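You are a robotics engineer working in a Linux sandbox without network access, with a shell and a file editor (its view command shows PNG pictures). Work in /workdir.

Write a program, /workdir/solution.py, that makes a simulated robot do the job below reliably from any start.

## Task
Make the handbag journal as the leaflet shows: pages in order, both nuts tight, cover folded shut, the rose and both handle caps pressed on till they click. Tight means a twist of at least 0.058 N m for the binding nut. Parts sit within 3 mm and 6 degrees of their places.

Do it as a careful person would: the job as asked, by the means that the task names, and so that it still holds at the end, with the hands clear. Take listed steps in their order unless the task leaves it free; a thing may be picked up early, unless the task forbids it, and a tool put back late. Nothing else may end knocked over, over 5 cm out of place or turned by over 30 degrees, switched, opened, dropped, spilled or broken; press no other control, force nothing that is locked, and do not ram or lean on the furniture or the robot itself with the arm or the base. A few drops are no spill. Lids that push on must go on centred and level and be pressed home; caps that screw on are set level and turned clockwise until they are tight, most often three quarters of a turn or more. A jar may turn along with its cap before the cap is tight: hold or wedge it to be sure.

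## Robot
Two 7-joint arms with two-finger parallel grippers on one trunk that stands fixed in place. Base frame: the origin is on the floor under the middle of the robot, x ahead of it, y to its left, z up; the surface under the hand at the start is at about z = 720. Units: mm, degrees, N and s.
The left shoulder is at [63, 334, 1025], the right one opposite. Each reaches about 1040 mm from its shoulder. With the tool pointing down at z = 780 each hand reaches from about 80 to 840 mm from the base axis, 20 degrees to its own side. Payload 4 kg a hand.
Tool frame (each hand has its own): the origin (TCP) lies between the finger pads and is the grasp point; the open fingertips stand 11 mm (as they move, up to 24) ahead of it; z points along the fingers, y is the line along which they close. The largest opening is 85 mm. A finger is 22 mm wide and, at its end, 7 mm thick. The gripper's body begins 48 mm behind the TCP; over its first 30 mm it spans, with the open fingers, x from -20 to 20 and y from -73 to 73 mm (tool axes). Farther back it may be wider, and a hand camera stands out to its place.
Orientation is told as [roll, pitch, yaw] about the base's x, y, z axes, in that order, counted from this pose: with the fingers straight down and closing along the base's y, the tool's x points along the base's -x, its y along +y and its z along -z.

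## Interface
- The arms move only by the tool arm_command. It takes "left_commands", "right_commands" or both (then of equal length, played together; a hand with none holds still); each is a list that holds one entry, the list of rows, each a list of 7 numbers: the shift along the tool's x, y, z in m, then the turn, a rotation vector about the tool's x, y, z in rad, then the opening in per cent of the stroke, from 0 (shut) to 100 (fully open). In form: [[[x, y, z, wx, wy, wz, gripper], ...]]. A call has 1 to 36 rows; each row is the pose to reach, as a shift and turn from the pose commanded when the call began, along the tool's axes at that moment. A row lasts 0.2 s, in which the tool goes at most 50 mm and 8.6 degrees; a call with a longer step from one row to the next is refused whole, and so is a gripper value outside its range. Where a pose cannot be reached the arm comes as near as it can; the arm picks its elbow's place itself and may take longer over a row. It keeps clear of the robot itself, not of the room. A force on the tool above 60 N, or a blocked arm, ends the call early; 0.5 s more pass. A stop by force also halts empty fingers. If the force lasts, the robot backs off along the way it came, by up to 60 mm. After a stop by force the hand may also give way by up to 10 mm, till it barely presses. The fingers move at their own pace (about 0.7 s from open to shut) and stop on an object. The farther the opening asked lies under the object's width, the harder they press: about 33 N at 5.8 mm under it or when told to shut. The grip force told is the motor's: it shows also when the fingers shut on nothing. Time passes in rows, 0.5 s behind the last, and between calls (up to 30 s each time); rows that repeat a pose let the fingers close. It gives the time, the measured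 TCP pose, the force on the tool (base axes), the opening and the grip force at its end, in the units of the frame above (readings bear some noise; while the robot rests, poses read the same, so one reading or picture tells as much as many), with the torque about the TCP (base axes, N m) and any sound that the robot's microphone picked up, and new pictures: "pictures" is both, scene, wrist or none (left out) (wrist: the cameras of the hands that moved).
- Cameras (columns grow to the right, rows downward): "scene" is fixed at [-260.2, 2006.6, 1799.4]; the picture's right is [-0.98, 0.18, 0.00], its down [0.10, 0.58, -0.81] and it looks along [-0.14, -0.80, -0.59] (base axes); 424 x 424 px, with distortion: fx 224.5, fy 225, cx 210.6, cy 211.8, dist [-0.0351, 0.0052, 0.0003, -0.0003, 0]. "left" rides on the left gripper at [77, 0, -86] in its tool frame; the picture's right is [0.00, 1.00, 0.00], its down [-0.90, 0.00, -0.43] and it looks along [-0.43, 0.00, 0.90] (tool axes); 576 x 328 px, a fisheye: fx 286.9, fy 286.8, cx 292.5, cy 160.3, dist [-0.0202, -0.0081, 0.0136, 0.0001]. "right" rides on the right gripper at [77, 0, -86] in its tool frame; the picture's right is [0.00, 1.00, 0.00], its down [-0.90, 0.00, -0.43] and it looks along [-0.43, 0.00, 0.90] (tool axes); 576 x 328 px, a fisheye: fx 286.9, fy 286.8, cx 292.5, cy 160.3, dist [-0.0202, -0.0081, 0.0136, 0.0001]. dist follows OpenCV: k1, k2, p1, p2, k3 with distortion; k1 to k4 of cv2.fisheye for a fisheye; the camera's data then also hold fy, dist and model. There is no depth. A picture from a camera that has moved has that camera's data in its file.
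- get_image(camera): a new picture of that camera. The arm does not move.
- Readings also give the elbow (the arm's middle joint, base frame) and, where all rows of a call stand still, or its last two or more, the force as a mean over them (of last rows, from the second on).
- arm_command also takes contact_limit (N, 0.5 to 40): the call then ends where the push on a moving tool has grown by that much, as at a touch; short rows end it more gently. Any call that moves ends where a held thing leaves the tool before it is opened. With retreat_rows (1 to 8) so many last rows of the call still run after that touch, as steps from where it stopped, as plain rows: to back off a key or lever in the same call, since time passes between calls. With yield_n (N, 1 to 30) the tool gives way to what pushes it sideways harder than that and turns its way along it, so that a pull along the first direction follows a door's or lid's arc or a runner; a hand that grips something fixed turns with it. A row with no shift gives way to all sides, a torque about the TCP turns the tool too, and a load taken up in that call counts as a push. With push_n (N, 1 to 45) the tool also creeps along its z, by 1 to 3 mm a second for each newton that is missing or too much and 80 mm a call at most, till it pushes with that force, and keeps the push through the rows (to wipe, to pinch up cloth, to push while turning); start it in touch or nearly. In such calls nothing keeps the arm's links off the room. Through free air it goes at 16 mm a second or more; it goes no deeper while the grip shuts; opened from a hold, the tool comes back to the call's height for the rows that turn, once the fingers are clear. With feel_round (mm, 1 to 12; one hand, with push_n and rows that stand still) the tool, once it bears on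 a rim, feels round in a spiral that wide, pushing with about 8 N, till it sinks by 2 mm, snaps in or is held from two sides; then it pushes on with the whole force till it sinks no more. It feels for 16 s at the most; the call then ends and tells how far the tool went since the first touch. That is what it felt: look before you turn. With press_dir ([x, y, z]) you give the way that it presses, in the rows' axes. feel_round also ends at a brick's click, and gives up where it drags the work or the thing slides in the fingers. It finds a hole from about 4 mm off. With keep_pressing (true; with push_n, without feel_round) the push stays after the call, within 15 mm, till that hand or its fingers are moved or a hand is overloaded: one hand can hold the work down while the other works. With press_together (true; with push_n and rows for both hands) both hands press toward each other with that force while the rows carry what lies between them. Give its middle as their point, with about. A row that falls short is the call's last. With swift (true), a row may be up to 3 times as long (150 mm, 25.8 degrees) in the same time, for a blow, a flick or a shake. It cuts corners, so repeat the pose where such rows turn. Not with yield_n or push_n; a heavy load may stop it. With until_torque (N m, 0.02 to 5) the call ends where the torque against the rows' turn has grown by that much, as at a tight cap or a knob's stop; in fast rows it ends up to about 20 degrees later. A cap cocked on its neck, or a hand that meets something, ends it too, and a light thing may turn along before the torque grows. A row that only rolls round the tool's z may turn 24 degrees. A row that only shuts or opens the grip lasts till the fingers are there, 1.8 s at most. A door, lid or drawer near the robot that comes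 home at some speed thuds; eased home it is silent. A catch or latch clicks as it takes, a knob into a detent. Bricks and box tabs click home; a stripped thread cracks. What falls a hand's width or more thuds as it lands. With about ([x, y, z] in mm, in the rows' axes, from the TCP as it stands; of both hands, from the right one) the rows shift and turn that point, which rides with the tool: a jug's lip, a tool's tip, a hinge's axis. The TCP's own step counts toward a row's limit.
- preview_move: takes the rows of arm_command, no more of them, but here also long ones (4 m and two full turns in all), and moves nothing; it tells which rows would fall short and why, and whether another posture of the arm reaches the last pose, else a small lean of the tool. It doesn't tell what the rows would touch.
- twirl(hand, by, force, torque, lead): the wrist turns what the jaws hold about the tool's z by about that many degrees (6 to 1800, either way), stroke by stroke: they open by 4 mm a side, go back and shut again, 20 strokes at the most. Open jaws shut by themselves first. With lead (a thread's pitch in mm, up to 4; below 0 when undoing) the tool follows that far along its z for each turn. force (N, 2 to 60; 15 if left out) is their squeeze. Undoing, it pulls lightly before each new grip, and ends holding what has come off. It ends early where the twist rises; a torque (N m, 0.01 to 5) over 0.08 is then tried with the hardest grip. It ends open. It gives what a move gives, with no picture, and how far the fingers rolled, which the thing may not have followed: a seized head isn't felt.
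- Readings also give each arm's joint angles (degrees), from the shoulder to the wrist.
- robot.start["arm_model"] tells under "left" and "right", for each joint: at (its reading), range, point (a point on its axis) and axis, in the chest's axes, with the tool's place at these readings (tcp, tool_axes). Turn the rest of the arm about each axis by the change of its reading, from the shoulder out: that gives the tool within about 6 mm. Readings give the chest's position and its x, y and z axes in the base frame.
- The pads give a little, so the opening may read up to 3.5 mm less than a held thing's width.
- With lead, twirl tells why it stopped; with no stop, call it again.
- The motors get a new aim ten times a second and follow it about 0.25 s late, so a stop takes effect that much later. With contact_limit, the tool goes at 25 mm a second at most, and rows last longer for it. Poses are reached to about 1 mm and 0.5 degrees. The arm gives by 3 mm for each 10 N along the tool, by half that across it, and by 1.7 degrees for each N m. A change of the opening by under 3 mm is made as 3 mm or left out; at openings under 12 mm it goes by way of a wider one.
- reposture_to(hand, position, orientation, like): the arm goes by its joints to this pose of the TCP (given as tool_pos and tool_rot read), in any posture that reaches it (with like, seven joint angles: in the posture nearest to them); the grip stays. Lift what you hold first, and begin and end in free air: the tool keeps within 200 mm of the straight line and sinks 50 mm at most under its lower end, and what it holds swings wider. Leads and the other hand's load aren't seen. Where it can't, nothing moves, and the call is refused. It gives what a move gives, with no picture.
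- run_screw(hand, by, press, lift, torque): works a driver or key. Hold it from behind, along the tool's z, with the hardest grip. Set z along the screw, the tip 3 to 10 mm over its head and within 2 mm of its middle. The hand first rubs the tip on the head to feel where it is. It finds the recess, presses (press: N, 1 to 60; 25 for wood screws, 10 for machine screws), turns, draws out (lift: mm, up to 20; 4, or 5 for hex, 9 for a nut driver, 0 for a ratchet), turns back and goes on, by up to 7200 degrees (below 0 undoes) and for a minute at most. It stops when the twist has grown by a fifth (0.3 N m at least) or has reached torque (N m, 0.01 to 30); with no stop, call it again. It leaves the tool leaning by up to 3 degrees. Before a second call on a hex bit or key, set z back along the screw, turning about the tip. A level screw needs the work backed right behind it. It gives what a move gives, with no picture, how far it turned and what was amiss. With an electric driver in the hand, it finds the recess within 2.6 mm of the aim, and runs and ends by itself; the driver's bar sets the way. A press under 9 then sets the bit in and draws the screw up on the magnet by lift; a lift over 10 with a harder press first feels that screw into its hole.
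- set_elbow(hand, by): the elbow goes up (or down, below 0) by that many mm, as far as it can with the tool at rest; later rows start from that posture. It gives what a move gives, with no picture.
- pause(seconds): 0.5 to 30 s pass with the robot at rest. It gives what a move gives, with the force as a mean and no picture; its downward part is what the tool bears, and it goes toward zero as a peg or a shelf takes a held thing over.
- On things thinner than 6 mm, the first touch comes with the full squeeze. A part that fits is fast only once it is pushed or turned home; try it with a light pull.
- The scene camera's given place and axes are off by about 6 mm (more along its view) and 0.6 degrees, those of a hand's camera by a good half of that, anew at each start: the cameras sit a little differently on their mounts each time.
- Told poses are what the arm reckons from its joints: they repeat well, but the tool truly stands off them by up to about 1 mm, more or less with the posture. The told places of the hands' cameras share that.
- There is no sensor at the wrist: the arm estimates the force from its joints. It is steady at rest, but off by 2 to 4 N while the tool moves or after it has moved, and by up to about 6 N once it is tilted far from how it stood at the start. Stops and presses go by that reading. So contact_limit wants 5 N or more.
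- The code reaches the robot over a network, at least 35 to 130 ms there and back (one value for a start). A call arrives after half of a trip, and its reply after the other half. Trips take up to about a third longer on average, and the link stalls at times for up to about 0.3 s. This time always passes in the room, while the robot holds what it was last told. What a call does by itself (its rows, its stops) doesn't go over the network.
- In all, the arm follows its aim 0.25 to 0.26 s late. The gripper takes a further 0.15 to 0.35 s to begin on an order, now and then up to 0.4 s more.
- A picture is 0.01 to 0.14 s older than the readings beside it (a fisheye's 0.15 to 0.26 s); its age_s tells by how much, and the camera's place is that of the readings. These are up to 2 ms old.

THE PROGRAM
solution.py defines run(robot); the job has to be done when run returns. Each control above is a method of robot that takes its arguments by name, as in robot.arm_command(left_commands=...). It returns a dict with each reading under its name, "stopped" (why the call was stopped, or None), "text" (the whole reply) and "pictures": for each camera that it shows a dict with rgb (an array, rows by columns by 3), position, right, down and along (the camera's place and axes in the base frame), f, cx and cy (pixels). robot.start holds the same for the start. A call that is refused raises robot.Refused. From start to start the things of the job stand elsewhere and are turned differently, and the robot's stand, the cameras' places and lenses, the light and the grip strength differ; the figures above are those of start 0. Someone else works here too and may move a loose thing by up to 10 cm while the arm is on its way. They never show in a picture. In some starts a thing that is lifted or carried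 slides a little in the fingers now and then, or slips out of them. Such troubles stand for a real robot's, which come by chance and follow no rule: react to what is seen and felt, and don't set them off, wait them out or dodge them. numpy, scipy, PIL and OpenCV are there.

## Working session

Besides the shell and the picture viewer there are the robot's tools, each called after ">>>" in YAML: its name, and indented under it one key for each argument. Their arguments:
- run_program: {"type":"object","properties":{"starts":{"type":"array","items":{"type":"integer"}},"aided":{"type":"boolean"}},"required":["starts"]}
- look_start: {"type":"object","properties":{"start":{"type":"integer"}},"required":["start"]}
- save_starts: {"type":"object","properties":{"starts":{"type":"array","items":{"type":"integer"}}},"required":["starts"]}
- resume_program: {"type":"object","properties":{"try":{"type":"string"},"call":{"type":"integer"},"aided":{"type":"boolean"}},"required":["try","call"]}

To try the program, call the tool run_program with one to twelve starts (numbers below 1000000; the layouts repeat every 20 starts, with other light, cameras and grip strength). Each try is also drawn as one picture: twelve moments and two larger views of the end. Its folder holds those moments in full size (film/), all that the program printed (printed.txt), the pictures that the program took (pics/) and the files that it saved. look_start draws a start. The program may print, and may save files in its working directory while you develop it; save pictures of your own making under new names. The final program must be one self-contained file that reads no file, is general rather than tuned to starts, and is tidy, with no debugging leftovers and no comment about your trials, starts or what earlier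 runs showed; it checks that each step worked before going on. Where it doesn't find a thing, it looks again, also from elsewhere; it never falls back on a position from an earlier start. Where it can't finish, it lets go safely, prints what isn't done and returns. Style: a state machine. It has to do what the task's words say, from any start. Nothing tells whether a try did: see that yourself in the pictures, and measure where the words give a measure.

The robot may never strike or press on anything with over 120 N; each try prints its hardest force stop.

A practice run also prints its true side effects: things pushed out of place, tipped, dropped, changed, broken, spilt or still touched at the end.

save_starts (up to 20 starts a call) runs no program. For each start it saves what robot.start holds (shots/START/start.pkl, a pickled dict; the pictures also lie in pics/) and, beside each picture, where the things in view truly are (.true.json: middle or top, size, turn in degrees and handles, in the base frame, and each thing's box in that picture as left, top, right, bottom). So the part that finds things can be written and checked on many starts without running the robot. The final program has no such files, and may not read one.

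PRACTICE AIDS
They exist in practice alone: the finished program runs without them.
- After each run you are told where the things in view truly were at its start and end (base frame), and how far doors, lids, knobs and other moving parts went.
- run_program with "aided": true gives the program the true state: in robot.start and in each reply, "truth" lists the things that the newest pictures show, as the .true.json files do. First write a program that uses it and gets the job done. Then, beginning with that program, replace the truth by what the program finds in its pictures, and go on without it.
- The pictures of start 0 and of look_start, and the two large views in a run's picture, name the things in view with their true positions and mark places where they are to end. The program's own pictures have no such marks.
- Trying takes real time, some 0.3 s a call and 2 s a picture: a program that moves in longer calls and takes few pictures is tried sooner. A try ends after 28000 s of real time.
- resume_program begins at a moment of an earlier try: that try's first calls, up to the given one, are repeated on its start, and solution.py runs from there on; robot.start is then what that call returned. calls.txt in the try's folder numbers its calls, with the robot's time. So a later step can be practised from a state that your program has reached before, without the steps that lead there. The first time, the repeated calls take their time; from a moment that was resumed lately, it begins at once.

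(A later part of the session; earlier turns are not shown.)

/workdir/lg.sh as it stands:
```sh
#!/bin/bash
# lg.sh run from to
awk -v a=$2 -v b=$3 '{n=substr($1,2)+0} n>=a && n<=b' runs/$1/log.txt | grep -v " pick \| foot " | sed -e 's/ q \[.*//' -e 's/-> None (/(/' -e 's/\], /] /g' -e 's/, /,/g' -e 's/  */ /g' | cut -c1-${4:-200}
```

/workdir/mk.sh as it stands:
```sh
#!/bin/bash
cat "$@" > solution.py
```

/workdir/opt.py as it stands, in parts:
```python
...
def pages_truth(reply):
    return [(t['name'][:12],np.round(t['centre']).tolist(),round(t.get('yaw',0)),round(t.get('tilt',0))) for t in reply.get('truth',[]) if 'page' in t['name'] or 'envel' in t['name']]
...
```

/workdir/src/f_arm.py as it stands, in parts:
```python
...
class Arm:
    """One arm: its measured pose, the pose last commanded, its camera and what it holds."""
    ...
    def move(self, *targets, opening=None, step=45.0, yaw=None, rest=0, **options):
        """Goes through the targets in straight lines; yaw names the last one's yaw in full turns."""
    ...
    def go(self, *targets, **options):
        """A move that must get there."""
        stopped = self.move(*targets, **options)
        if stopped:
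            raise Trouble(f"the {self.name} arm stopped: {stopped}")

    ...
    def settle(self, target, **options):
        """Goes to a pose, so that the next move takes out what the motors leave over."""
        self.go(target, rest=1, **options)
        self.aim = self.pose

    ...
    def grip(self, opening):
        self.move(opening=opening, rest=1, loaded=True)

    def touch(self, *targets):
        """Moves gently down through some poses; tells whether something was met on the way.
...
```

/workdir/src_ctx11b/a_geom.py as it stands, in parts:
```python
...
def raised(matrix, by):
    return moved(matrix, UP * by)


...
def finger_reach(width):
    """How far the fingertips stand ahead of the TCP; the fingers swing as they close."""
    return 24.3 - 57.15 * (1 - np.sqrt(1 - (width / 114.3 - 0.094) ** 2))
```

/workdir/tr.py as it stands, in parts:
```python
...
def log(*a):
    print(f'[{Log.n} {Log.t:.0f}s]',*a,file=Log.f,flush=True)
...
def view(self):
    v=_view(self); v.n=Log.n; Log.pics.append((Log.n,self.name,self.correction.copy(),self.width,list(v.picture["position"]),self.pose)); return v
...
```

>>> run_program:
  starts: [4,5,6,7,8,9,12,13]
  aided: true

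```text
start 4: the program ran to its end; ended at 792 s after 378 calls; force stops 0; side effects: none; picture: runs/039_start4/film.png
truly, at the start (base frame, mm): journal cover middle [554.0, 60.0, 753.0], turned -91.0 degrees; board page middle [389.0, 83.0, 735.0], turned -91.0 degrees; board page middle [387.0, -102.0, 735.0], turned -91.0 degrees; board page middle [392.0, 268.0, 735.0], turned -91.0 degrees; board page middle [388.0, -10.0, 735.0], turned -91.0 degrees; board page middle [390.0, 175.0, 735.0], turned -91.0 degrees; bead handle middle [561.0, -229.0, 736.0], turned -151.0 degrees; binding nut middle [425.0, 364.0, 730.0], turned 59.0 degrees; binding nut middle [577.0, 252.0, 730.0], turned 157.0 degrees; rose button middle [387.0, 410.0, 732.0], turned 40.0 degrees; handle cap middle [415.0, -282.0, 732.0], turned 89.0 degrees; handle cap middle [372.0, -302.0, 732.0], turned 54.0 degrees; journal cover flap middle [552.0, -47.0, 735.0], turned to -0.0 degrees (shut 90.0, open 0.0); journal cover top strip middle [553.0, -5.0, 735.0], turned to -0.0 degrees (shut 90.0, open 0.0); page rest middle [389.0, 79.0, 730.0], turned -91.0 degrees; project board middle [484.0, 82.0, 723.0], turned -91.0 degrees
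truly, at the end (base frame, mm): journal cover middle [555.0, 58.0, 753.0], turned -91.0 degrees; board page middle [556.0, 79.0, 749.0], turned -91.0 degrees; bead handle middle [561.0, -229.0, 736.0], turned -151.0 degrees; binding nut middle [425.0, 364.0, 730.0], turned 59.0 degrees; binding nut middle [577.0, 252.0, 730.0], turned 157.0 degrees; rose button middle [387.0, 410.0, 732.0], turned 40.0 degrees; handle cap middle [415.0, -282.0, 732.0], turned 89.0 degrees; handle cap middle [372.0, -302.0, 732.0], turned 54.0 degrees; handle rest middle [530.0, -235.0, 730.0], turned -91.0 degrees; journal cover front panel middle [557.0, 181.0, 735.0], turned to -0.0 degrees (shut 90.0, open 0.0)
truly, parts that move: journal cover flap turns from 90 (shut) to 0 (open) degrees: -0 at the start, -0.1 to -0 on the way, -0.1 at the end; journal cover top strip turns from 90 (shut) to 0 (open) degrees: -0 at the start, -0 to 0.2 on the way, 0.1 at the end; journal cover front panel turns from 90 (shut) to 0 (open) degrees: -0 at the start, -0 to -0 on the way, -0 at the end; journal cover spine turns from 90 (shut) to 0 (open) degrees: 0 at the start, 0 to 0.1 on the way, 0 at the end
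SURVEY@0 SEAT_COVE@2 CALIBRATE@3 SEAT_COVE@32 CALIBRATE@33 STACK_PAG@33 Trouble while stacking the pages: dropped on purpose
STACK_PAG@48 Trouble while stacking the pages: the kraft page is not where it was
STACK_PAG@67 Trouble while stacking the pages: the fingers did not close on the part
STACK_PAG@78 Trouble while stacking the pages: the fingers did not close on the part
STACK_PAG@90 Trouble while stacking the pages: the fingers did not close on the part
STACK_PAG@102 Trouble while stacking the pages: the fingers did not close on the part
STACK_PAG@114 STACK_PAG@137 Trouble while stacking the pages: dropped on purpose
STACK_PAG@151 STACK_PAG@172 Trouble while stacking the pages: dropped on purpose
STACK_PAG@187 Trouble while stacking the pages: the green page is not where it was
STACK_PAG@206 Trouble while stacking the pages: the fingers did not close on the part
STACK_PAG@217 Trouble while stacking the pages: the fingers did not close on the part
STACK_PAG@229 Trouble while stacking the pages: the green page is not where it was
STACK_PAG@249 STACK_PAG@281 Trouble while stacking the pages: dropped on purpose
STACK_PAG@295 STACK_PAG@328 Trouble while stacking the pages: dropped on purpose
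STACK_PAG@342 STACK_PAG@374 The journal is finished.
end 378 791.9 real 1123

start 5: the program ran to its end; ended at 670 s after 291 calls; force stops 0; side effects: none; picture: runs/039_start5/film.png
truly, at the start (base frame, mm): journal cover middle [595.0, 59.0, 753.0], turned -90.0 degrees; board page middle [430.0, 80.0, 735.0], turned -90.0 degrees; board page middle [430.0, -105.0, 735.0], turned -90.0 degrees; board page middle [430.0, 265.0, 735.0], turned -90.0 degrees; board page middle [430.0, -13.0, 735.0], turned -90.0 degrees; board page middle [430.0, 172.0, 735.0], turned -90.0 degrees; bead handle middle [584.0, -284.0, 732.0], turned -47.0 degrees; binding nut middle [450.0, 314.0, 730.0], turned -73.0 degrees; binding nut middle [602.0, 394.0, 730.0], turned 108.0 degrees; rose button middle [535.0, 270.0, 732.0], turned -22.0 degrees; handle cap middle [569.0, -145.0, 732.0], turned -36.0 degrees; handle cap middle [369.0, -259.0, 732.0], turned 87.0 degrees; journal cover flap middle [595.0, -48.0, 735.0], turned to -0.0 degrees (shut 90.0, open 0.0); journal cover top strip middle [595.0, -6.0, 735.0], turned to -0.0 degrees (shut 90.0, open 0.0); handle rest middle [575.0, -236.0, 730.0], turned -90.0 degrees; pressing block middle [595.0, 76.0, 730.0], turned -90.0 degrees
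truly, at the end (base frame, mm): journal cover middle [596.0, 58.0, 753.0], turned -90.0 degrees; board page middle [596.0, 80.0, 746.0], turned -90.0 degrees; board page middle [596.0, 79.0, 749.0], turned -90.0 degrees; bead handle middle [584.0, -284.0, 732.0], turned -47.0 degrees; binding nut middle [450.0, 314.0, 730.0], turned -73.0 degrees; binding nut middle [602.0, 394.0, 730.0], turned 108.0 degrees; rose button middle [535.0, 270.0, 732.0], turned -22.0 degrees; handle cap middle [569.0, -145.0, 732.0], turned -36.0 degrees; handle cap middle [369.0, -259.0, 732.0], turned 87.0 degrees; handle rest middle [575.0, -236.0, 730.0], turned -90.0 degrees; journal cover front panel middle [596.0, 182.0, 735.0], turned to -0.0 degrees (shut 90.0, open 0.0)
truly, parts that move: journal cover flap turns from 90 (shut) to 0 (open) degrees: -0 at the start, -0 to -0 on the way, 0 at the end; journal cover top strip turns from 90 (shut) to 0 (open) degrees: -0 at the start, -0 to -0 on the way, 0 at the end; journal cover front panel turns from 90 (shut) to 0 (open) degrees: -0 at the start, -0 to -0 on the way, -0 at the end; journal cover spine turns from 90 (shut) to 0 (open) degrees: 0 at the start, 0 to 0.1 on the way, 0.1 at the end
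SURVEY@0 SEAT_COVE@2 CALIBRATE@3 SEAT_COVE@32 CALIBRATE@33 STACK_PAG@33 Trouble while stacking the pages: dropped on purpose
STACK_PAG@48 Trouble while stacking the pages: the fingers did not close on the part
STACK_PAG@59 Trouble while stacking the pages: the kraft page is not where it was
STACK_PAG@79 Trouble while stacking the pages: the kraft page is not where it was
STACK_PAG@98 Trouble while stacking the pages: the fingers did not close on the part
STACK_PAG@112 Trouble while stacking the pages: the fingers did not close on the part
STACK_PAG@124 STACK_PAG@147 Trouble while stacking the pages: dropped on purpose
STACK_PAG@161 STACK_PAG@194 Trouble while stacking the pages: dropped on purpose
STACK_PAG@209 STACK_PAG@241 Trouble while stacking the pages: dropped on purpose
STACK_PAG@256 Trouble while stacking the pages: the cream page was not found
STACK_PAG@268 STACK_PAG@270 STACK_PAG@287 The journal is finished.
end 291 670.3 real 895

start 6: the program ran to its end; ended at 766 s after 314 calls; force stops 0; side effects: hj page3 is still touched; picture: runs/039_start6/film.png
truly, at the start (base frame, mm): journal cover middle [512.0, 49.0, 753.0], turned -90.0 degrees; board page middle [347.0, 70.0, 735.0], turned -90.0 degrees; board page middle [347.0, -115.0, 735.0], turned -90.0 degrees; board page middle [347.0, 255.0, 735.0], turned -90.0 degrees; board page middle [347.0, -22.0, 735.0], turned -90.0 degrees; board page middle [347.0, 163.0, 735.0], turned -90.0 degrees; bead handle middle [492.0, -233.0, 738.0], turned -90.0 degrees; binding nut middle [339.0, 335.0, 730.0], turned 73.0 degrees; binding nut middle [590.0, 316.0, 730.0], turned -96.0 degrees; rose button middle [308.0, 392.0, 732.0], turned 0.0 degrees; handle cap middle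 [263.0, -363.0, 726.0], turned -38.0 degrees; handle cap middle [294.0, -292.0, 732.0], turned 83.0 degrees; journal cover flap middle [512.0, -58.0, 735.0], turned to -0.0 degrees (shut 90.0, open 0.0); journal cover top strip middle [512.0, -16.0, 735.0], turned to -0.0 degrees (shut 90.0, open 0.0); journal cover front panel middle [512.0, 172.0, 735.0], turned to -0.0 degrees (shut 90.0, open 0.0); handle rest middle [492.0, -246.0, 730.0], turned -90.0 degrees
truly, at the end (base frame, mm): journal cover middle [515.0, 43.0, 753.0], turned -89.0 degrees; board page middle [515.0, 64.0, 737.0], turned -88.0 degrees; board page middle [514.0, 65.0, 742.0], turned -89.0 degrees; board page middle [514.0, 63.0, 745.0], turned -89.0 degrees; board page middle [464.0, 97.0, 751.0], turned -88.0 degrees; bead handle middle [492.0, -233.0, 738.0], turned -90.0 degrees; binding nut middle [339.0, 335.0, 730.0], turned 73.0 degrees; rose button middle [308.0, 392.0, 732.0], turned 0.0 degrees; handle cap middle [263.0, -363.0, 726.0], turned -38.0 degrees; handle cap middle [294.0, -292.0, 732.0], turned 83.0 degrees; project board middle [442.0, 70.0, 723.0], turned -90.0 degrees; journal cover spine middle [513.0, 107.0, 735.0], turned to 0.1 degrees (shut 90.0, open 0.0); pressing block middle [512.0, 65.0, 730.0], turned -90.0 degrees; journal cover front panel middle [512.0, 166.0, 735.0], turned to -0.0 degrees (shut 90.0, open 0.0); page rest middle [347.0, 66.0, 730.0], turned -90.0 degrees; journal cover top strip middle [516.0, -22.0, 735.0], turned to 0.1 degrees (shut 90.0, open 0.0)
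truly, parts that move: journal cover flap turns from 90 (shut) to 0 (open) degrees: -0 at the start, -0 to -0 on the way, -0 at the end; journal cover top strip turns from 90 (shut) to 0 (open) degrees: -0 at the start, -0 to 0.1 on the way, 0.1 at the end; journal cover front panel turns from 90 (shut) to 0 (open) degrees: -0 at the start, -0 to -0 on the way, -0 at the end; journal cover spine turns from 90 (shut) to 0 (open) degrees: 0 at the start, 0 to 0.1 on the way, 0.1 at the end
SURVEY@0 SEAT_COVE@2 CALIBRATE@3 SEAT_COVE@32 CALIBRATE@33 STACK_PAG@33 Trouble while stacking the pages: dropped on purpose
STACK_PAG@52 Trouble while stacking the pages: the fingers did not close on the part
STACK_PAG@63 Trouble while stacking the pages: the kraft page is not where it was
STACK_PAG@83 STACK_PAG@118 Trouble while stacking the pages: dropped on purpose
STACK_PAG@132 Trouble while stacking the pages: the fingers did not close on the part
STACK_PAG@143 Trouble while stacking the pages: the fingers did not close on the part
STACK_PAG@155 Trouble while stacking the pages: the yellow page is not where it was
STACK_PAG@175 Trouble while stacking the pages: the fingers did not close on the part
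STACK_PAG@186 STACK_PAG@218 Trouble while stacking the pages: dropped on purpose
STACK_PAG@233 Trouble while stacking the pages: the green page was not found
STACK_PAG@248 STACK_PAG@250 STACK_PAG@267 Trouble while stacking the pages: dropped on purpose
STACK_PAG@281 Trouble while stacking the pages: the fingers met something before they were round the part
STACK_PAG@291 Trouble while stacking the pages: the fingers did not close on the part
STACK_PAG@303 Trouble while stacking the pages: the fingers met something before they were round the part
end 314 765.6 real 1104
QUIT

start 7: the program ran to its end; ended at 512 s after 191 calls; force stops 0; side effects: none; picture: runs/039_start7/film.png
truly, at the start (base frame, mm): journal cover middle [501.0, -74.0, 753.0], turned -89.0 degrees; board page middle [336.0, -56.0, 735.0], turned -89.0 degrees; board page middle [339.0, -241.0, 735.0], turned -89.0 degrees; board page middle [333.0, 129.0, 735.0], turned -89.0 degrees; board page middle [337.0, -148.0, 735.0], turned -89.0 degrees; board page middle [334.0, 37.0, 735.0], turned -89.0 degrees; bead handle middle [472.0, -311.0, 735.0], turned -44.0 degrees; binding nut middle [432.0, 294.0, 730.0], turned 74.0 degrees; binding nut middle [535.0, 270.0, 730.0], turned 159.0 degrees; rose button middle [446.0, 222.0, 732.0], turned 166.0 degrees; handle cap middle [251.0, -66.0, 726.0], turned -38.0 degrees; handle cap middle [292.0, -308.0, 732.0], turned 143.0 degrees; journal cover flap middle [503.0, -181.0, 735.0], turned to -0.0 degrees (shut 90.0, open 0.0); journal cover top strip middle [502.0, -139.0, 735.0], turned to -0.0 degrees (shut 90.0, open 0.0); handle rest middle [486.0, -369.0, 730.0], turned -89.0 degrees; journal cover front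 panel middle [499.0, 49.0, 735.0], turned to -0.0 degrees (shut 90.0, open 0.0)
truly, at the end (base frame, mm): journal cover middle [502.0, -74.0, 753.0], turned -88.0 degrees; board page middle [502.0, -54.0, 737.0], turned -88.0 degrees; board page middle [501.0, -53.0, 740.0], turned -88.0 degrees; board page middle [500.0, -53.0, 743.0], turned -88.0 degrees; board page middle [502.0, -53.0, 746.0], turned -88.0 degrees; board page middle [501.0, -54.0, 749.0], turned -89.0 degrees; bead handle middle [472.0, -311.0, 735.0], turned -44.0 degrees; binding nut middle [432.0, 294.0, 730.0], turned 74.0 degrees; binding nut middle [535.0, 270.0, 730.0], turned 159.0 degrees; rose button middle [446.0, 222.0, 732.0], turned 166.0 degrees; handle cap middle [251.0, -66.0, 726.0], turned -38.0 degrees; handle cap middle [292.0, -308.0, 732.0], turned 143.0 degrees; handle rest middle [486.0, -369.0, 730.0], turned -89.0 degrees; journal cover flap middle [504.0, -181.0, 735.0], turned to -0.0 degrees (shut 90.0, open 0.0); journal cover top strip middle [503.0, -139.0, 735.0], turned to 0.0 degrees (shut 90.0, open 0.0)
truly, parts that move: journal cover flap turns from 90 (shut) to 0 (open) degrees: -0 at the start, -0 to -0 on the way, -0 at the end; journal cover top strip turns from 90 (shut) to 0 (open) degrees: -0 at the start, -0 to -0 on the way, 0 at the end; journal cover front panel turns from 90 (shut) to 0 (open) degrees: -0 at the start, -0 to -0 on the way, -0 at the end; journal cover spine turns from 90 (shut) to 0 (open) degrees: 0 at the start, 0 to 0 on the way, 0 at the end
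SURVEY@0 SEAT_COVE@2 CALIBRATE@3 SEAT_COVE@32 CALIBRATE@33 STACK_PAG@33 Trouble while stacking the pages: dropped on purpose
STACK_PAG@48 STACK_PAG@80 Trouble while stacking the pages: the left arm stopped: stopped in row 3 (left hand): the held thing left the tool; the commanded pose is now the measured one
STACK_PAG@90 STACK_PAG@112 Trouble while stacking the pages: dropped on purpose
STACK_PAG@127 Trouble while stacking the pages: the green page was not found
STACK_PAG@139 STACK_PAG@141 STACK_PAG@158 Trouble while stacking the pages: dropped on purpose
STACK_PAG@173 Trouble while stacking the pages: the pink page was not found
STACK_PAG@185 STACK_PAG@187 The journal is finished.
end 191 512.3 real 733

start 8: the program ran to its end; ended at 583 s after 293 calls; force stops 0; side effects: none; picture: runs/039_start8/film.png
truly, at the start (base frame, mm): journal cover middle [546.0, -7.0, 753.0], turned -91.0 degrees; board page middle [381.0, 16.0, 735.0], turned -91.0 degrees; board page middle [379.0, -169.0, 735.0], turned -91.0 degrees; board page middle [384.0, 201.0, 735.0], turned -91.0 degrees; board page middle [380.0, -76.0, 735.0], turned -91.0 degrees; board page middle [382.0, 109.0, 735.0], turned -91.0 degrees; bead handle middle [584.0, -339.0, 734.0], turned 88.0 degrees; binding nut middle [464.0, 348.0, 730.0], turned 134.0 degrees; binding nut middle [576.0, 340.0, 730.0], turned 16.0 degrees; rose button middle [509.0, 351.0, 732.0], turned 39.0 degrees; handle cap middle [374.0, -295.0, 732.0], turned 97.0 degrees; handle cap middle [391.0, -348.0, 732.0], turned 165.0 degrees; journal cover flap middle [544.0, -114.0, 735.0], turned to -0.0 degrees (shut 90.0, open 0.0); handle rest middle [522.0, -302.0, 730.0], turned -91.0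 degrees; journal cover front panel middle [548.0, 116.0, 735.0], turned to -0.0 degrees (shut 90.0, open 0.0); journal cover top strip middle [545.0, -72.0, 735.0], turned to -0.0 degrees (shut 90.0, open 0.0)
truly, at the end (base frame, mm): journal cover middle [546.0, -7.0, 753.0], turned -91.0 degrees; board page middle [547.0, 14.0, 746.0], turned -91.0 degrees; board page middle [547.0, 13.0, 749.0], turned -92.0 degrees; bead handle middle [584.0, -339.0, 734.0], turned 88.0 degrees; binding nut middle [464.0, 348.0, 730.0], turned 134.0 degrees; rose button middle [509.0, 351.0, 732.0], turned 39.0 degrees; handle cap middle [374.0, -295.0, 732.0], turned 97.0 degrees; handle cap middle [391.0, -348.0, 732.0], turned 165.0 degrees; handle rest middle [522.0, -302.0, 730.0], turned -91.0 degrees
truly, parts that move: journal cover flap turns from 90 (shut) to 0 (open) degrees: -0 at the start, -0 to -0 on the way, -0 at the end; journal cover front panel turns from 90 (shut) to 0 (open) degrees: -0 at the start, -0.1 to -0 on the way, -0 at the end; journal cover top strip turns from 90 (shut) to 0 (open) degrees: -0 at the start, -0 to 0.1 on the way, 0.1 at the end; journal cover spine turns from 90 (shut) to 0 (open) degrees: 0 at the start, 0 to 0.1 on the way, 0 at the end
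SURVEY@0 SEAT_COVE@2 CALIBRATE@3 SEAT_COVE@32 CALIBRATE@33 STACK_PAG@33 Trouble while stacking the pages: dropped on purpose
STACK_PAG@48 STACK_PAG@70 Trouble while stacking the pages: dropped on purpose
STACK_PAG@85 Trouble while stacking the pages: the fingers did not close on the part
STACK_PAG@96 Trouble while stacking the pages: the fingers did not close on the part
STACK_PAG@108 Trouble while stacking the pages: the yellow page is not where it was
STACK_PAG@128 STACK_PAG@161 Trouble while stacking the pages: dropped on purpose
STACK_PAG@175 STACK_PAG@197 Trouble while stacking the pages: dropped on purpose
STACK_PAG@212 STACK_PAG@243 Trouble while stacking the pages: dropped on purpose
STACK_PAG@257 STACK_PAG@289 The journal is finished.
end 293 583.3 real 810

start 9: the program ran to its end; ended at 717 s after 270 calls; force stops 0; side effects: none; picture: runs/039_start9/film.png
truly, at the start (base frame, mm): journal cover middle [604.0, 58.0, 753.0], turned -90.0 degrees; board page middle [439.0, 80.0, 735.0], turned -90.0 degrees; board page middle [438.0, -105.0, 735.0], turned -90.0 degrees; board page middle [441.0, 265.0, 735.0], turned -90.0 degrees; board page middle [439.0, -12.0, 735.0], turned -90.0 degrees; board page middle [440.0, 173.0, 735.0], turned -90.0 degrees; bead handle middle [654.0, -300.0, 729.0], turned 153.0 degrees; binding nut middle [382.0, 380.0, 730.0], turned 115.0 degrees; binding nut middle [657.0, 403.0, 730.0], turned -100.0 degrees; rose button middle [567.0, 434.0, 732.0], turned -138.0 degrees; handle cap middle [350.0, -234.0, 726.0], turned 125.0 degrees; handle cap middle [480.0, -292.0, 732.0], turned -50.0 degrees; journal cover flap middle [603.0, -49.0, 735.0], turned to -0.0 degrees (shut 90.0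, open 0.0); journal cover top strip middle [604.0, -7.0, 735.0], turned to -0.0 degrees (shut 90.0, open 0.0); handle rest middle [582.0, -237.0, 730.0], turned -90.0 degrees; journal cover front panel middle [605.0, 181.0, 735.0], turned to -0.0 degrees (shut 90.0, open 0.0)
truly, at the end (base frame, mm): journal cover middle [606.0, 51.0, 753.0], turned -90.0 degrees; board page middle [606.0, 63.0, 749.0], turned -86.0 degrees; board page middle [438.0, -105.0, 735.0], turned -90.0 degrees; board page middle [441.0, 265.0, 735.0], turned -90.0 degrees; board page middle [439.0, -12.0, 735.0], turned -90.0 degrees; board page middle [440.0, 173.0, 735.0], turned -90.0 degrees; bead handle middle [654.0, -300.0, 729.0], turned 153.0 degrees; binding nut middle [382.0, 380.0, 730.0], turned 115.0 degrees; handle cap middle [350.0, -234.0, 726.0], turned 125.0 degrees; handle cap middle [480.0, -292.0, 732.0], turned -50.0 degrees; page rest middle [439.0, 76.0, 730.0], turned -90.0 degrees; project board middle [534.0, 79.0, 723.0], turned -90.0 degrees; pressing block middle [604.0, 75.0, 730.0], turned -90.0 degrees; journal cover spine middle [606.0, 115.0, 735.0], turned to 0.1 degrees (shut 90.0, open 0.0); journal cover front panel middle [606.0, 174.0, 735.0], turned to -0.0 degrees (shut 90.0, open 0.0); journal cover top strip middle [606.0, -14.0, 735.0], turned to 0.1 degrees (shut 90.0, open 0.0)
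truly, parts that move: journal cover flap turns from 90 (shut) to 0 (open) degrees: -0 at the start, -0 to -0 on the way, -0 at the end; journal cover top strip turns from 90 (shut) to 0 (open) degrees: -0 at the start, -0 to 0.1 on the way, 0.1 at the end; journal cover front panel turns from 90 (shut) to 0 (open) degrees: -0 at the start, -0 to -0 on the way, -0 at the end; journal cover spine turns from 90 (shut) to 0 (open) degrees: 0 at the start, 0 to 0.1 on the way, 0.1 at the end
SURVEY@0 SEAT_COVE@2 CALIBRATE@3 SEAT_COVE@32 CALIBRATE@33 STACK_PAG@33 Trouble while stacking the pages: dropped on purpose
STACK_PAG@49 Trouble while stacking the pages: the fingers did not close on the part
STACK_PAG@60 Trouble while stacking the pages: the fingers did not close on the part
STACK_PAG@72 Trouble while stacking the pages: the fingers did not close on the part
STACK_PAG@84 Trouble while stacking the pages: the fingers did not close on the part
STACK_PAG@96 Trouble while stacking the pages: the fingers did not close on the part
STACK_PAG@108 Trouble while stacking the pages: the fingers did not close on the part
STACK_PAG@120 Trouble while stacking the pages: the kraft page is not where it was
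STACK_PAG@140 Trouble while stacking the pages: the fingers did not close on the part
STACK_PAG@151 Trouble while stacking the pages: the fingers did not close on the part
STACK_PAG@164 Trouble while stacking the pages: the fingers did not close on the part
STACK_PAG@177 Trouble while stacking the pages: the kraft page is not where it was
STACK_PAG@197 Trouble while stacking the pages: the kraft page is not where it was
STACK_PAG@216 Trouble while stacking the pages: the kraft page is not where it was
STACK_PAG@237 Trouble while stacking the pages: the fingers did not close on the part
STACK_PAG@248 Trouble while stacking the pages: the kraft page is not where it was
end 270 717.0 real 885
QUIT

start 12: the program ran to its end; ended at 676 s after 280 calls; force stops 0; side effects: hj page1 is still touched; picture: runs/039_start12/film.png
truly, at the start (base frame, mm): journal cover middle [549.0, 59.0, 753.0], turned -90.0 degrees; board page middle [384.0, 80.0, 735.0], turned -90.0 degrees; board page middle [384.0, -105.0, 735.0], turned -90.0 degrees; board page middle [384.0, 265.0, 735.0], turned -90.0 degrees; board page middle [384.0, -13.0, 735.0], turned -90.0 degrees; board page middle [384.0, 172.0, 735.0], turned -90.0 degrees; bead handle middle [558.0, -201.0, 736.0], turned -133.0 degrees; binding nut middle [486.0, 293.0, 730.0], turned 105.0 degrees; binding nut middle [537.0, 264.0, 730.0], turned -71.0 degrees; rose button middle [355.0, 370.0, 732.0], turned -109.0 degrees; handle cap middle [364.0, -304.0, 732.0], turned -136.0 degrees; handle cap middle [434.0, -154.0, 732.0], turned 49.0 degrees; journal cover flap middle [549.0, -48.0, 735.0], turned to -0.0 degrees (shut 90.0, open 0.0); handle rest middle [529.0, -236.0,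 730.0], turned -90.0 degrees; journal cover front panel middle [549.0, 182.0, 735.0], turned to -0.0 degrees (shut 90.0, open 0.0); journal cover top strip middle [549.0, -6.0, 735.0], turned to -0.0 degrees (shut 90.0, open 0.0)
truly, at the end (base frame, mm): journal cover middle [549.0, 59.0, 753.0], turned -90.0 degrees; board page middle [550.0, 80.0, 737.0], turned -90.0 degrees; board page middle [550.0, 78.0, 754.0], turned -91.0 degrees; board page middle [384.0, 265.0, 735.0], turned -90.0 degrees; board page middle [384.0, -13.0, 735.0], turned -90.0 degrees; board page middle [384.0, 172.0, 735.0], turned -90.0 degrees; bead handle middle [558.0, -201.0, 736.0], turned -133.0 degrees; binding nut middle [486.0, 293.0, 730.0], turned 105.0 degrees; binding nut middle [537.0, 264.0, 730.0], turned -71.0 degrees; rose button middle [355.0, 370.0, 732.0], turned -109.0 degrees; handle cap middle [364.0, -304.0, 732.0], turned -136.0 degrees; handle cap middle [434.0, -154.0, 732.0], turned 49.0 degrees; pressing block middle [549.0, 76.0, 730.0], turned -90.0 degrees; journal cover spine middle [549.0, 123.0, 735.0], turned to 0.1 degrees (shut 90.0, open 0.0); project board middle [479.0, 80.0, 723.0], turned -90.0 degrees; journal cover top strip middle [549.0, -6.0, 735.0], turned to 0.1 degrees (shut 90.0, open 0.0)
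truly, parts that move: journal cover flap turns from 90 (shut) to 0 (open) degrees: -0 at the start, -0 to -0 on the way, -0 at the end; journal cover front panel turns from 90 (shut) to 0 (open) degrees: -0 at the start, -0 to -0 on the way, -0 at the end; journal cover top strip turns from 90 (shut) to 0 (open) degrees: -0 at the start, -0 to 0.1 on the way, 0.1 at the end; journal cover spine turns from 90 (shut) to 0 (open) degrees: 0 at the start, 0 to 0.1 on the way, 0.1 at the end
SURVEY@0 SEAT_COVE@2 CALIBRATE@3 SEAT_COVE@32 CALIBRATE@33 STACK_PAG@33 Trouble while stacking the pages: dropped on purpose
STACK_PAG@51 Trouble while stacking the pages: the kraft page is not where it was
STACK_PAG@70 Trouble while stacking the pages: the kraft page is not where it was
STACK_PAG@90 Trouble while stacking the pages: the fingers did not close on the part
STACK_PAG@101 Trouble while stacking the pages: the fingers did not close on the part
STACK_PAG@114 Trouble while stacking the pages: the fingers did not close on the part
STACK_PAG@129 Trouble while stacking the pages: the left arm stopped: stopped in row 3 (left hand): the held thing left the tool; the commanded pose is now the measured one
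STACK_PAG@147 STACK_PAG@170 Trouble while stacking the pages: dropped on purpose
STACK_PAG@185 Trouble while stacking the pages: the fingers did not close on the part
STACK_PAG@196 Trouble while stacking the pages: the fingers did not close on the part
STACK_PAG@208 Trouble while stacking the pages: the fingers did not close on the part
STACK_PAG@220 Trouble while stacking the pages: the fingers did not close on the part
STACK_PAG@232 Trouble while stacking the pages: the fingers did not close on the part
STACK_PAG@244 Trouble while stacking the pages: the fingers did not close on the part
STACK_PAG@256 Trouble while stacking the pages: the fingers did not close on the part
STACK_PAG@268 Trouble while stacking the pages: the fingers did not close on the part
end 280 675.6 real 869
QUIT

start 13: the program ran to its end; ended at 473 s after 249 calls; force stops 0; side effects: none; picture: runs/039_start13/film.png
truly, at the start (base frame, mm): journal cover middle [501.0, 95.0, 753.0], turned -88.0 degrees; board page middle [335.0, 111.0, 735.0], turned -88.0 degrees; board page middle [341.0, -74.0, 735.0], turned -88.0 degrees; board page middle [330.0, 295.0, 735.0], turned -88.0 degrees; board page middle [338.0, 18.0, 735.0], turned -88.0 degrees; board page middle [332.0, 203.0, 735.0], turned -88.0 degrees; bead handle middle [513.0, -286.0, 733.0], turned 55.0 degrees; binding nut middle [282.0, 381.0, 730.0], turned -58.0 degrees; binding nut middle [505.0, 471.0, 730.0], turned 74.0 degrees; rose button middle [312.0, 462.0, 732.0], turned -98.0 degrees; handle cap middle [289.0, -234.0, 732.0], turned 86.0 degrees; handle cap middle [320.0, -278.0, 732.0], turned 34.0 degrees; page rest middle [335.0, 107.0, 730.0], turned -88.0 degrees; journal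 cover flap middle [504.0, -12.0, 735.0], turned to -0.0 degrees (shut 90.0, open 0.0); journal cover top strip middle [503.0, 30.0, 735.0], turned to -0.0 degrees (shut 90.0, open 0.0); project board middle [430.0, 113.0, 723.0], turned -88.0 degrees
truly, at the end (base frame, mm): journal cover middle [501.0, 94.0, 753.0], turned -88.0 degrees; board page middle [500.0, 115.0, 746.0], turned -88.0 degrees; board page middle [500.0, 114.0, 749.0], turned -89.0 degrees; bead handle middle [513.0, -286.0, 733.0], turned 55.0 degrees; rose button middle [312.0, 462.0, 732.0], turned -98.0 degrees; handle cap middle [289.0, -234.0, 732.0], turned 86.0 degrees; handle cap middle [320.0, -278.0, 732.0], turned 34.0 degrees; journal cover front panel middle [497.0, 217.0, 735.0], turned to 0.0 degrees (shut 90.0, open 0.0); handle rest middle [490.0, -201.0, 730.0], turned -88.0 degrees; journal cover spine middle [499.0, 158.0, 735.0], turned to 0.0 degrees (shut 90.0, open 0.0); project board middle [430.0, 113.0, 723.0], turned -88.0 degrees
truly, parts that move: journal cover flap turns from 90 (shut) to 0 (open) degrees: -0 at the start, -1.2 to -0 on the way, -1.1 at the end; journal cover top strip turns from 90 (shut) to 0 (open) degrees: -0 at the start, -0 to 0.5 on the way, 0.5 at the end; journal cover front panel turns from 90 (shut) to 0 (open) degrees: -0 at the start, -0 to -0 on the way, 0 at the end; journal cover spine turns from 90 (shut) to 0 (open) degrees: 0 at the start, 0 to 0 on the way, 0 at the end
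SURVEY@0 SEAT_COVE@2 CALIBRATE@3 SEAT_COVE@32 CALIBRATE@33 STACK_PAG@33 Trouble while stacking the pages: dropped on purpose
STACK_PAG@51 STACK_PAG@83 Trouble while stacking the pages: dropped on purpose
STACK_PAG@97 STACK_PAG@118 Trouble while stacking the pages: dropped on purpose
STACK_PAG@132 STACK_PAG@153 Trouble while stacking the pages: dropped on purpose
STACK_PAG@167 STACK_PAG@199 Trouble while stacking the pages: dropped on purpose
STACK_PAG@213 STACK_PAG@245 The journal is finished.
end 249 473.1 real 701
```

```bash
cd /workdir; ./lg.sh 039_start12 170 225 230 | grep -v "locate\|fit_edges" | head -50
```

```text
[170 384s] TRUTH [('board page',[549.0,80.0,737.0] -89,0)]
[170 384s] fit_cover V170 ([549.2,58.7,735.1] 90.0,0.0) -> ([549.2,58.5,735.1] 90.1,0.0)
[170 384s] fit_page V170 ([549.2,79.5,738.1] 90.1,0.0) -> ([549.7,80.0,738.6] 90.8,0.4)
[170 384s] page_shows kraft 3.0 -> True
[170 384s] == STACK_PAGES real 489
[170 384s] page_hold ([383.9,-104.7,738.0] 90.2,0.0) ([549.2,79.5,741.1] 90.1,0.0) -> [([0.0,40.0,15.0] -90.0,180.0),0.0]
[173 388s] fit_page V173 ([383.9,-104.7,738.0] 90.2,0.0) -> ([384.3,-105.5,737.5] 90.0,0.1)
[175 391s] left touch ([344.3,-105.6,761.5] 0.0,180.0) ([344.3,-105.6,749.7] 0.0,180.0) -> False ([343.7,-104.9,750.4] 0.2,179.9) w 66.2 F [0.6,1.0,0.2]
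[177 394s] left grip 52.0 ([343.9,-104.6,753.5] 0.2,179.6) w 53.6 F [0.7,0.5,1.0]
[180 398s] DROP 0.0 797 ([552.7,77.3,780.5] 90.0,0.0)
[181 399s] left grip 61.6 ([511.8,78.2,796.9] 0.1,179.3) w 61.4 F [0.8,0.9,-0.2]
[183 401s] left grip 52.0 ([512.6,77.9,811.7] 0.2,179.3) w 51.4 F [0.4,1.0,-0.9]
[183 401s] XX Trouble dropped on purpose
[184 402s] left grip 57.4 ([512.6,77.9,811.8] 0.2,179.3) w 57.7 F [0.4,1.0,-0.8]
[185 403s] == STACK_PAGES real 512
[186 404s] TRUTH [('board page',[549.0,80.0,737.0] -89,0),('board page',[549.0,79.0,751.0] -90,25)]
[186 404s] spot_propped_pages V186 -> [[2.88,([549.0,78.3,753.1] 89.7,23.4),[245.5,221.55,96.19]]]
[188 419s] fit_propped_page ['V187','V188'] ([549.0,78.3,753.1] 89.7,23.4) -> [[2.95,([549.0,78.5,750.8] 89.2,21.0),[254.54,243.05,105.06]]]
[188 419s] page_hold ([548.9,78.5,741.2] 89.5,0.8) ([383.9,-104.7,737.0] 90.2,0.0) -> [([0.0,26.0,15.5] -90.0,180.0),0.0]
[192 428s] left touch ([523.1,78.7,789.2] -0.5,179.2) ([523.1,78.7,755.9] -0.5,179.2) -> False ([524.0,78.2,756.1] -0.3,179.4) w 67.3 F [2.0,1.5,-0.7]
[194 430s] left grip 47.26 ([523.9,78.2,760.9] -0.3,179.4) w 47.7 F [1.7,0.5,1.8]
[194 430s] XX Trouble the fingers did not close on the part
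[195 431s] left grip 53.7 ([523.8,78.4,759.6] -0.3,179.4) w 53.6 F [1.7,0.7,0.3]
[196 433s] == STACK_PAGES real 550
[198 435s] TRUTH [('board page',[549.0,80.0,737.0] -89,0),('board page',[549.0,79.0,751.0] -90,25)]
[198 435s] spot_propped_pages V198 -> [[2.87,([549.1,78.5,753.2] 89.8,23.0),[254.41,238.56,104.48]] [2.07,([539.8,79.7,735.3] 90.5,6.5),[254.35,241.39,107.22]]]
[200 449s] fit_propped_page ['V199','V200'] ([549.1,78.5,753.2] 89.8,23.0) -> [[2.88,([548.9,78.2,750.2] 89.3,20.9),[245.66,220.34,93.98]]]
[200 449s] page_hold ([548.8,78.2,740.6] 89.7,1.0) ([383.9,-104.7,737.0] 90.2,0.0) -> [([0.0,35.0,15.5] -90.0,180.0),0.0]
[204 458s] left touch ([514.1,78.3,789.5] -0.3,179.0) ([514.1,78.3,755.9] -0.3,179.0) -> False ([514.4,78.2,756.0] -0.2,179.0) w 67.3 F [1.3,1.1,0.9]
[206 460s] left grip 47.3 ([514.4,77.8,760.0] -0.2,179.0) w 47.7 F [1.6,0.7,0.9]
[206 460s] XX Trouble the fingers did not close on the part
[207 461s] left grip 53.7 ([514.4,77.9,760.0] -0.2,179.0) w 53.6 F [1.5,1.0,0.4]
[208 462s] == STACK_PAGES real 588
[210 465s] TRUTH [('board page',[550.0,80.0,737.0] -89,0),('board page',[549.0,78.0,751.0] -90,25)]
[210 465s] spot_propped_pages V210 -> [[2.85,([549.3,77.9,752.6] 89.7,22.9),[247.2,223.07,97.4]] [2.03,([516.4,52.9,742.2] -173.6,14.8),[194.29,185.47,164.12]]]
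[212 480s] fit_propped_page ['V211','V212'] ([549.3,77.9,752.6] 89.7,22.9) -> [[3.07,([549.4,78.1,752.3] 89.7,22.1),[235.41,210.1,88.78]]]
[212 480s] page_hold ([549.4,78.1,742.1] 89.7,0.1) ([383.9,-104.7,737.0] 90.2,0.0) -> [([0.0,48.0,15.6] -90.0,180.0),0.0]
[216 489s] left touch ([501.4,78.4,789.0] -0.3,179.9) ([501.4,78.4,755.9] -0.3,179.9) -> False ([501.4,78.0,756.3] -0.5,179.9) w 66.2 F [0.5,1.3,-1.3]
[218 491s] ! arm_command stopped in row 1 (left hand): the held thing left the tool; the commanded pose is now the measured one
[218 491s] left grip 46.72 ([501.7,77.9,760.3] -0.5,179.9) w 43.7 F [0.5,0.6,0.5]
[218 491s] XX Trouble the fingers did not close on the part
[219 493s] left grip 49.7 ([501.5,77.8,759.8] -0.5,179.9) w 50.3 F [0.5,1.3,-0.9]
[220 494s] == STACK_PAGES real 638
[222 496s] TRUTH [('board page',[550.0,80.0,737.0] -90,0),('board page',[549.0,78.0,751.0] -90,25)]
[222 496s] spot_propped_pages V222 -> [[2.97,([549.6,77.5,752.8] 90.2,23.0),[240.07,215.79,93.67]] [2.06,([517.1,50.6,738.4] -175.5,17.8),[207.09,188.88,161.85]]]
[224 510s] fit_propped_page ['V223','V224'] ([549.6,77.5,752.8] 90.2,23.0) -> [[3.13,([549.7,77.5,751.8] 90.3,22.9),[232.36,206.34,86.09]]]
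[224 510s] page_hold ([549.6,77.5,741.3] 90.3,0.1) ([383.9,-104.7,737.0] 90.2,0.0) -> [([0.0,-17.0,15.7] 90.0,180.0),0.0]
```

```bash
cd /workdir; ./lg.sh 039_start9 44 140 230 | grep -v "locate\|fit_edges\|spot_prop\|==" | head -60
```

```text
[44 106s] DROP 0.0 768 ([605.3,75.4,759.3] 89.6,0.6)
[45 108s] left grip 61.6 ([565.7,75.7,774.2] -0.2,179.0) w 62.4 F [1.5,0.0,3.8]
[47 110s] left grip 52.0 ([566.3,76.4,784.3] -0.2,179.1) w 52.4 F [-0.1,0.8,0.6]
[47 110s] XX Trouble dropped on purpose
[48 111s] left grip 58.4 ([566.3,76.4,784.3] -0.2,179.1) w 58.4 F [0.0,0.8,0.8]
[50 114s] TRUTH [('board page',[605.0,76.0,749.0] -90,29),('board page',[438.0,-105.0,735.0] -90,0),('board page',[441.0,265.0,735.0] -90,0),('board page',[439.0,-12.0,735.0] -90,0),('board page',[440.0,173.0,735.0] -90,0)]
[52 129s] fit_propped_page ['V51','V52'] ([605.2,76.3,751.3] 90.1,27.2) -> [[2.76,([605.0,76.0,750.4] 90.1,28.9),[157.87,118.05,68.61]]]
[52 129s] page_hold ([605.0,76.0,737.4] 90.2,0.3) ([439.2,80.0,737.0] 89.4,0.0) -> [([0.0,-17.0,16.0] 90.0,180.0),0.0]
[56 143s] left touch ([622.1,76.1,792.3] -179.8,179.7) ([622.1,76.1,753.0] -179.8,179.7) -> False ([622.7,76.6,752.9] -179.8,179.5) w 65.3 F [2.2,-0.2,3.0]
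[58 145s] left grip 43.11 ([622.4,76.4,757.4] -179.9,179.5) w 43.6 F [1.5,0.3,3.1]
[58 145s] XX Trouble the fingers did not close on the part
[59 146s] left grip 49.6 ([622.5,76.6,756.2] -179.8,179.5) w 49.7 F [1.0,0.9,2.3]
[62 154s] TRUTH [('board page',[605.0,76.0,749.0] -90,29),('board page',[438.0,-105.0,735.0] -90,0),('board page',[441.0,265.0,735.0] -90,0),('board page',[439.0,-12.0,735.0] -90,0),('board page',[440.0,173.0,735.0] -90,0)]
[64 169s] fit_propped_page ['V63','V64'] ([604.8,76.5,751.0] 89.6,26.9) -> [[2.84,([604.9,76.0,750.6] 89.8,28.8),[146.95,109.32,63.64]]]
[64 169s] page_hold ([604.9,76.0,737.6] 89.8,0.0) ([439.2,80.0,737.0] 89.4,0.0) -> [([0.0,17.0,16.0] -90.0,180.0),1.01]
[68 179s] left touch ([587.9,76.1,791.8] -0.2,180.0) ([587.9,76.1,753.0] -0.2,180.0) -> False ([587.8,76.3,753.0] -0.1,179.9) w 65.3 F [0.9,1.1,2.5]
[70 181s] left grip 43.15 ([588.7,75.3,758.6] -0.1,179.6) w 43.6 F [1.4,0.0,3.9]
[70 181s] XX Trouble the fingers did not close on the part
[71 182s] left grip 49.6 ([588.5,76.7,756.3] -0.1,179.9) w 49.7 F [1.2,1.1,1.7]
[74 186s] TRUTH [('board page',[605.0,76.0,749.0] -89,29),('board page',[438.0,-105.0,735.0] -90,0),('board page',[441.0,265.0,735.0] -90,0),('board page',[439.0,-12.0,735.0] -90,0),('board page',[440.0,173.0,735.0] -90,0)]
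[76 200s] fit_propped_page ['V75','V76'] ([604.9,76.5,750.5] 90.3,26.7) -> [[2.78,([604.9,76.1,750.3] 90.6,28.5),[151.89,113.51,65.83]]]
[76 200s] page_hold ([604.8,76.1,737.5] 90.7,0.2) ([439.2,80.0,737.0] 89.4,0.0) -> [([0.0,-17.0,16.0] 90.0,180.0),0.0]
[80 214s] left touch ([621.9,76.3,791.7] -179.3,179.8) ([621.9,76.3,753.0] -179.3,179.8) -> False ([622.1,76.6,752.8] -179.1,180.0) w 65.3 F [0.7,1.2,3.3]
[82 216s] left grip 43.36 ([622.1,75.5,757.4] -179.5,179.6) w 43.6 F [0.7,0.6,2.6]
[82 216s] XX Trouble the fingers did not close on the part
[83 217s] left grip 49.6 ([621.9,76.7,756.3] -179.5,179.6) w 49.7 F [-0.1,0.6,2.4]
[86 225s] TRUTH [('board page',[605.0,76.0,749.0] -89,29),('board page',[438.0,-105.0,735.0] -90,0),('board page',[441.0,265.0,735.0] -90,0),('board page',[439.0,-12.0,735.0] -90,0),('board page',[440.0,173.0,735.0] -90,0)]
[88 239s] fit_propped_page ['V87','V88'] ([605.1,76.3,751.1] 90.3,26.9) -> [[2.79,([605.1,75.6,750.7] 90.4,28.7),[141.37,104.95,60.89]]]
[88 239s] page_hold ([605.1,75.6,737.7] 90.5,0.0) ([439.2,80.0,737.0] 89.4,0.0) -> [([0.0,17.0,16.0] -90.0,180.0),1.6]
[92 249s] left touch ([588.1,75.5,791.6] 0.5,180.0) ([588.1,75.5,753.0] 0.5,180.0) -> False ([588.2,75.3,753.6] 0.9,179.7) w 65.3 F [0.5,1.5,2.6]
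[94 251s] left grip 43.21 ([588.3,75.2,757.5] 0.9,179.7) w 43.2 F [0.0,1.6,1.5]
[94 251s] XX Trouble the fingers did not close on the part
[95 252s] left grip 49.2 ([588.2,75.3,757.3] 0.9,179.7) w 49.7 F [-0.1,1.9,1.1]
[98 256s] TRUTH [('board page',[606.0,76.0,749.0] -88,29),('board page',[438.0,-105.0,735.0] -90,0),('board page',[441.0,265.0,735.0] -90,0),('board page',[439.0,-12.0,735.0] -90,0),('board page',[440.0,173.0,735.0] -90,0)]
[100 270s] fit_propped_page ['V99','V100'] ([606.1,75.8,751.1] 90.9,27.0) -> [[2.87,([605.8,75.8,750.0] 91.4,26.9),[135.51,100.72,57.38]]]
[100 270s] page_hold ([605.8,75.8,737.8] 91.5,0.3) ([439.2,80.0,737.0] 89.4,0.0) -> [([0.0,-48.0,15.9] 90.0,180.0),3.12]
[104 284s] left touch ([653.8,77.1,790.5] -178.5,179.7) ([653.8,77.1,752.9] -178.5,179.7) -> False ([654.0,77.0,752.7] -178.3,179.7) w 66.4 F [0.1,1.2,3.7]
[106 286s] left grip 44.26 ([654.6,76.4,759.2] -178.3,179.8) w 44.5 F [0.8,1.1,4.4]
[106 286s] XX Trouble the fingers did not close on the part
[107 287s] left grip 50.5 ([654.5,77.1,756.8] -178.3,179.4) w 50.4 F [0.7,1.0,2.6]
[110 295s] TRUTH [('board page',[606.0,75.0,749.0] -88,29),('board page',[438.0,-105.0,735.0] -90,0),('board page',[441.0,265.0,735.0] -90,0),('board page',[439.0,-12.0,735.0] -90,0),('board page',[440.0,173.0,735.0] -90,0)]
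[112 310s] fit_propped_page ['V111','V112'] ([605.8,75.4,751.2] 91.7,27.7) -> [[2.78,([605.5,75.4,750.3] 92.0,28.5),[148.07,110.79,63.87]]]
[112 310s] page_hold ([605.5,75.4,737.4] 92.0,0.0) ([439.2,80.0,737.0] 89.4,0.0) -> [([0.0,48.0,16.0] -90.0,180.0),4.41]
[116 320s] left touch ([557.6,73.8,791.5] 2.0,180.0) ([557.6,73.8,753.0] 2.0,180.0) -> False ([558.6,73.5,752.9] 2.2,179.8) w 65.3 F [0.5,0.3,1.5]
[118 322s] left grip 43.34 ([558.3,73.7,757.1] 2.2,180.0) w 43.2 F [0.1,-1.1,3.0]
[118 322s] XX Trouble the fingers did not close on the part
[119 323s] left grip 49.2 ([558.2,73.8,757.0] 2.2,180.0) w 49.1 F [0.6,-0.1,0.2]
[122 327s] TRUTH [('board page',[606.0,76.0,749.0] -87,28),('board page',[438.0,-105.0,735.0] -90,0),('board page',[441.0,265.0,735.0] -90,0),('board page',[439.0,-12.0,735.0] -90,0),('board page',[440.0,173.0,735.0] -90,0)]
[124 341s] fit_propped_page ['V123','V124'] ([606.3,75.7,750.6] 93.3,26.4) -> [[2.74,([606.5,75.5,750.1] 93.2,27.7),[134.66,100.19,57.9]]]
[124 341s] page_hold ([606.4,75.5,737.5] 93.2,0.1) ([439.2,80.0,737.0] 89.4,0.0) -> [([0.0,-17.0,16.0] 90.0,180.0),0.0]
[128 355s] left touch ([623.4,76.4,791.0] -176.8,179.9) ([623.4,76.4,752.9] -176.8,179.9) -> False ([623.1,76.4,753.2] -176.7,179.6) w 66.4 F [0.4,2.6,1.2]
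[130 357s] left grip 43.78 ([623.0,75.8,757.1] -176.8,179.7) w 44.5 F [0.6,1.5,2.6]
[134 364s] left touch ([455.7,79.2,754.6] 179.4,179.8) -> False ([455.4,79.8,755.7] 179.1,179.6) w 44.5 F [0.1,2.0,4.3]
[135 365s] left grip 60.5 ([455.4,79.8,755.7] 179.1,179.6) w 60.5 F [0.5,1.5,2.5]
[136 366s] page_hold ([439.2,80.0,737.0] 89.4,0.0) ([604.2,79.1,737.8] 89.5,0.0) -> [([0.0,40.0,15.0] -90.0,180.0),0.0]
[138 373s] fit_page V138 ([439.2,80.0,737.0] 89.4,0.0) -> None
[138 373s] XX Trouble the kraft page is not where it was
[139 374s] left grip 72.4 ([398.7,80.7,792.8] -0.7,179.8) w 72.4 F [-0.7,2.3,0.5]
```

```bash
cd /workdir; cp opt_pages.py opt.py; cat >> opt.py <<'EOF'
RESUME=("039_start9",49); PLAN=[]
def pick(self,thing,grasp,width,squeeze,clear,slack,doubt=0):
    advance = finger_reach(width) - finger_reach(self.opening)
    self.settle(raised(grasp, clear + 3), step=20)
    floor = self.touch(raised(grasp, clear), raised(grasp, -advance))
    self.go(raised(self.aim, advance + 0.8 * floor))
    for w in (56,52,48,44,40,36):
        self.grip(w); self.move(rest=2,pictures='wrist',loaded=True); self.view()
        log('   W',w,self.width,self.reply['left_gripper_force'],self.force,[t for t in pages_truth(self.reply) if t[3]>3])
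    raise Quit
Arm.pick=pick
EOF
./mk.sh src/[a-z]*.py tr.py res.py opt.py
```

```text
(no output)
```

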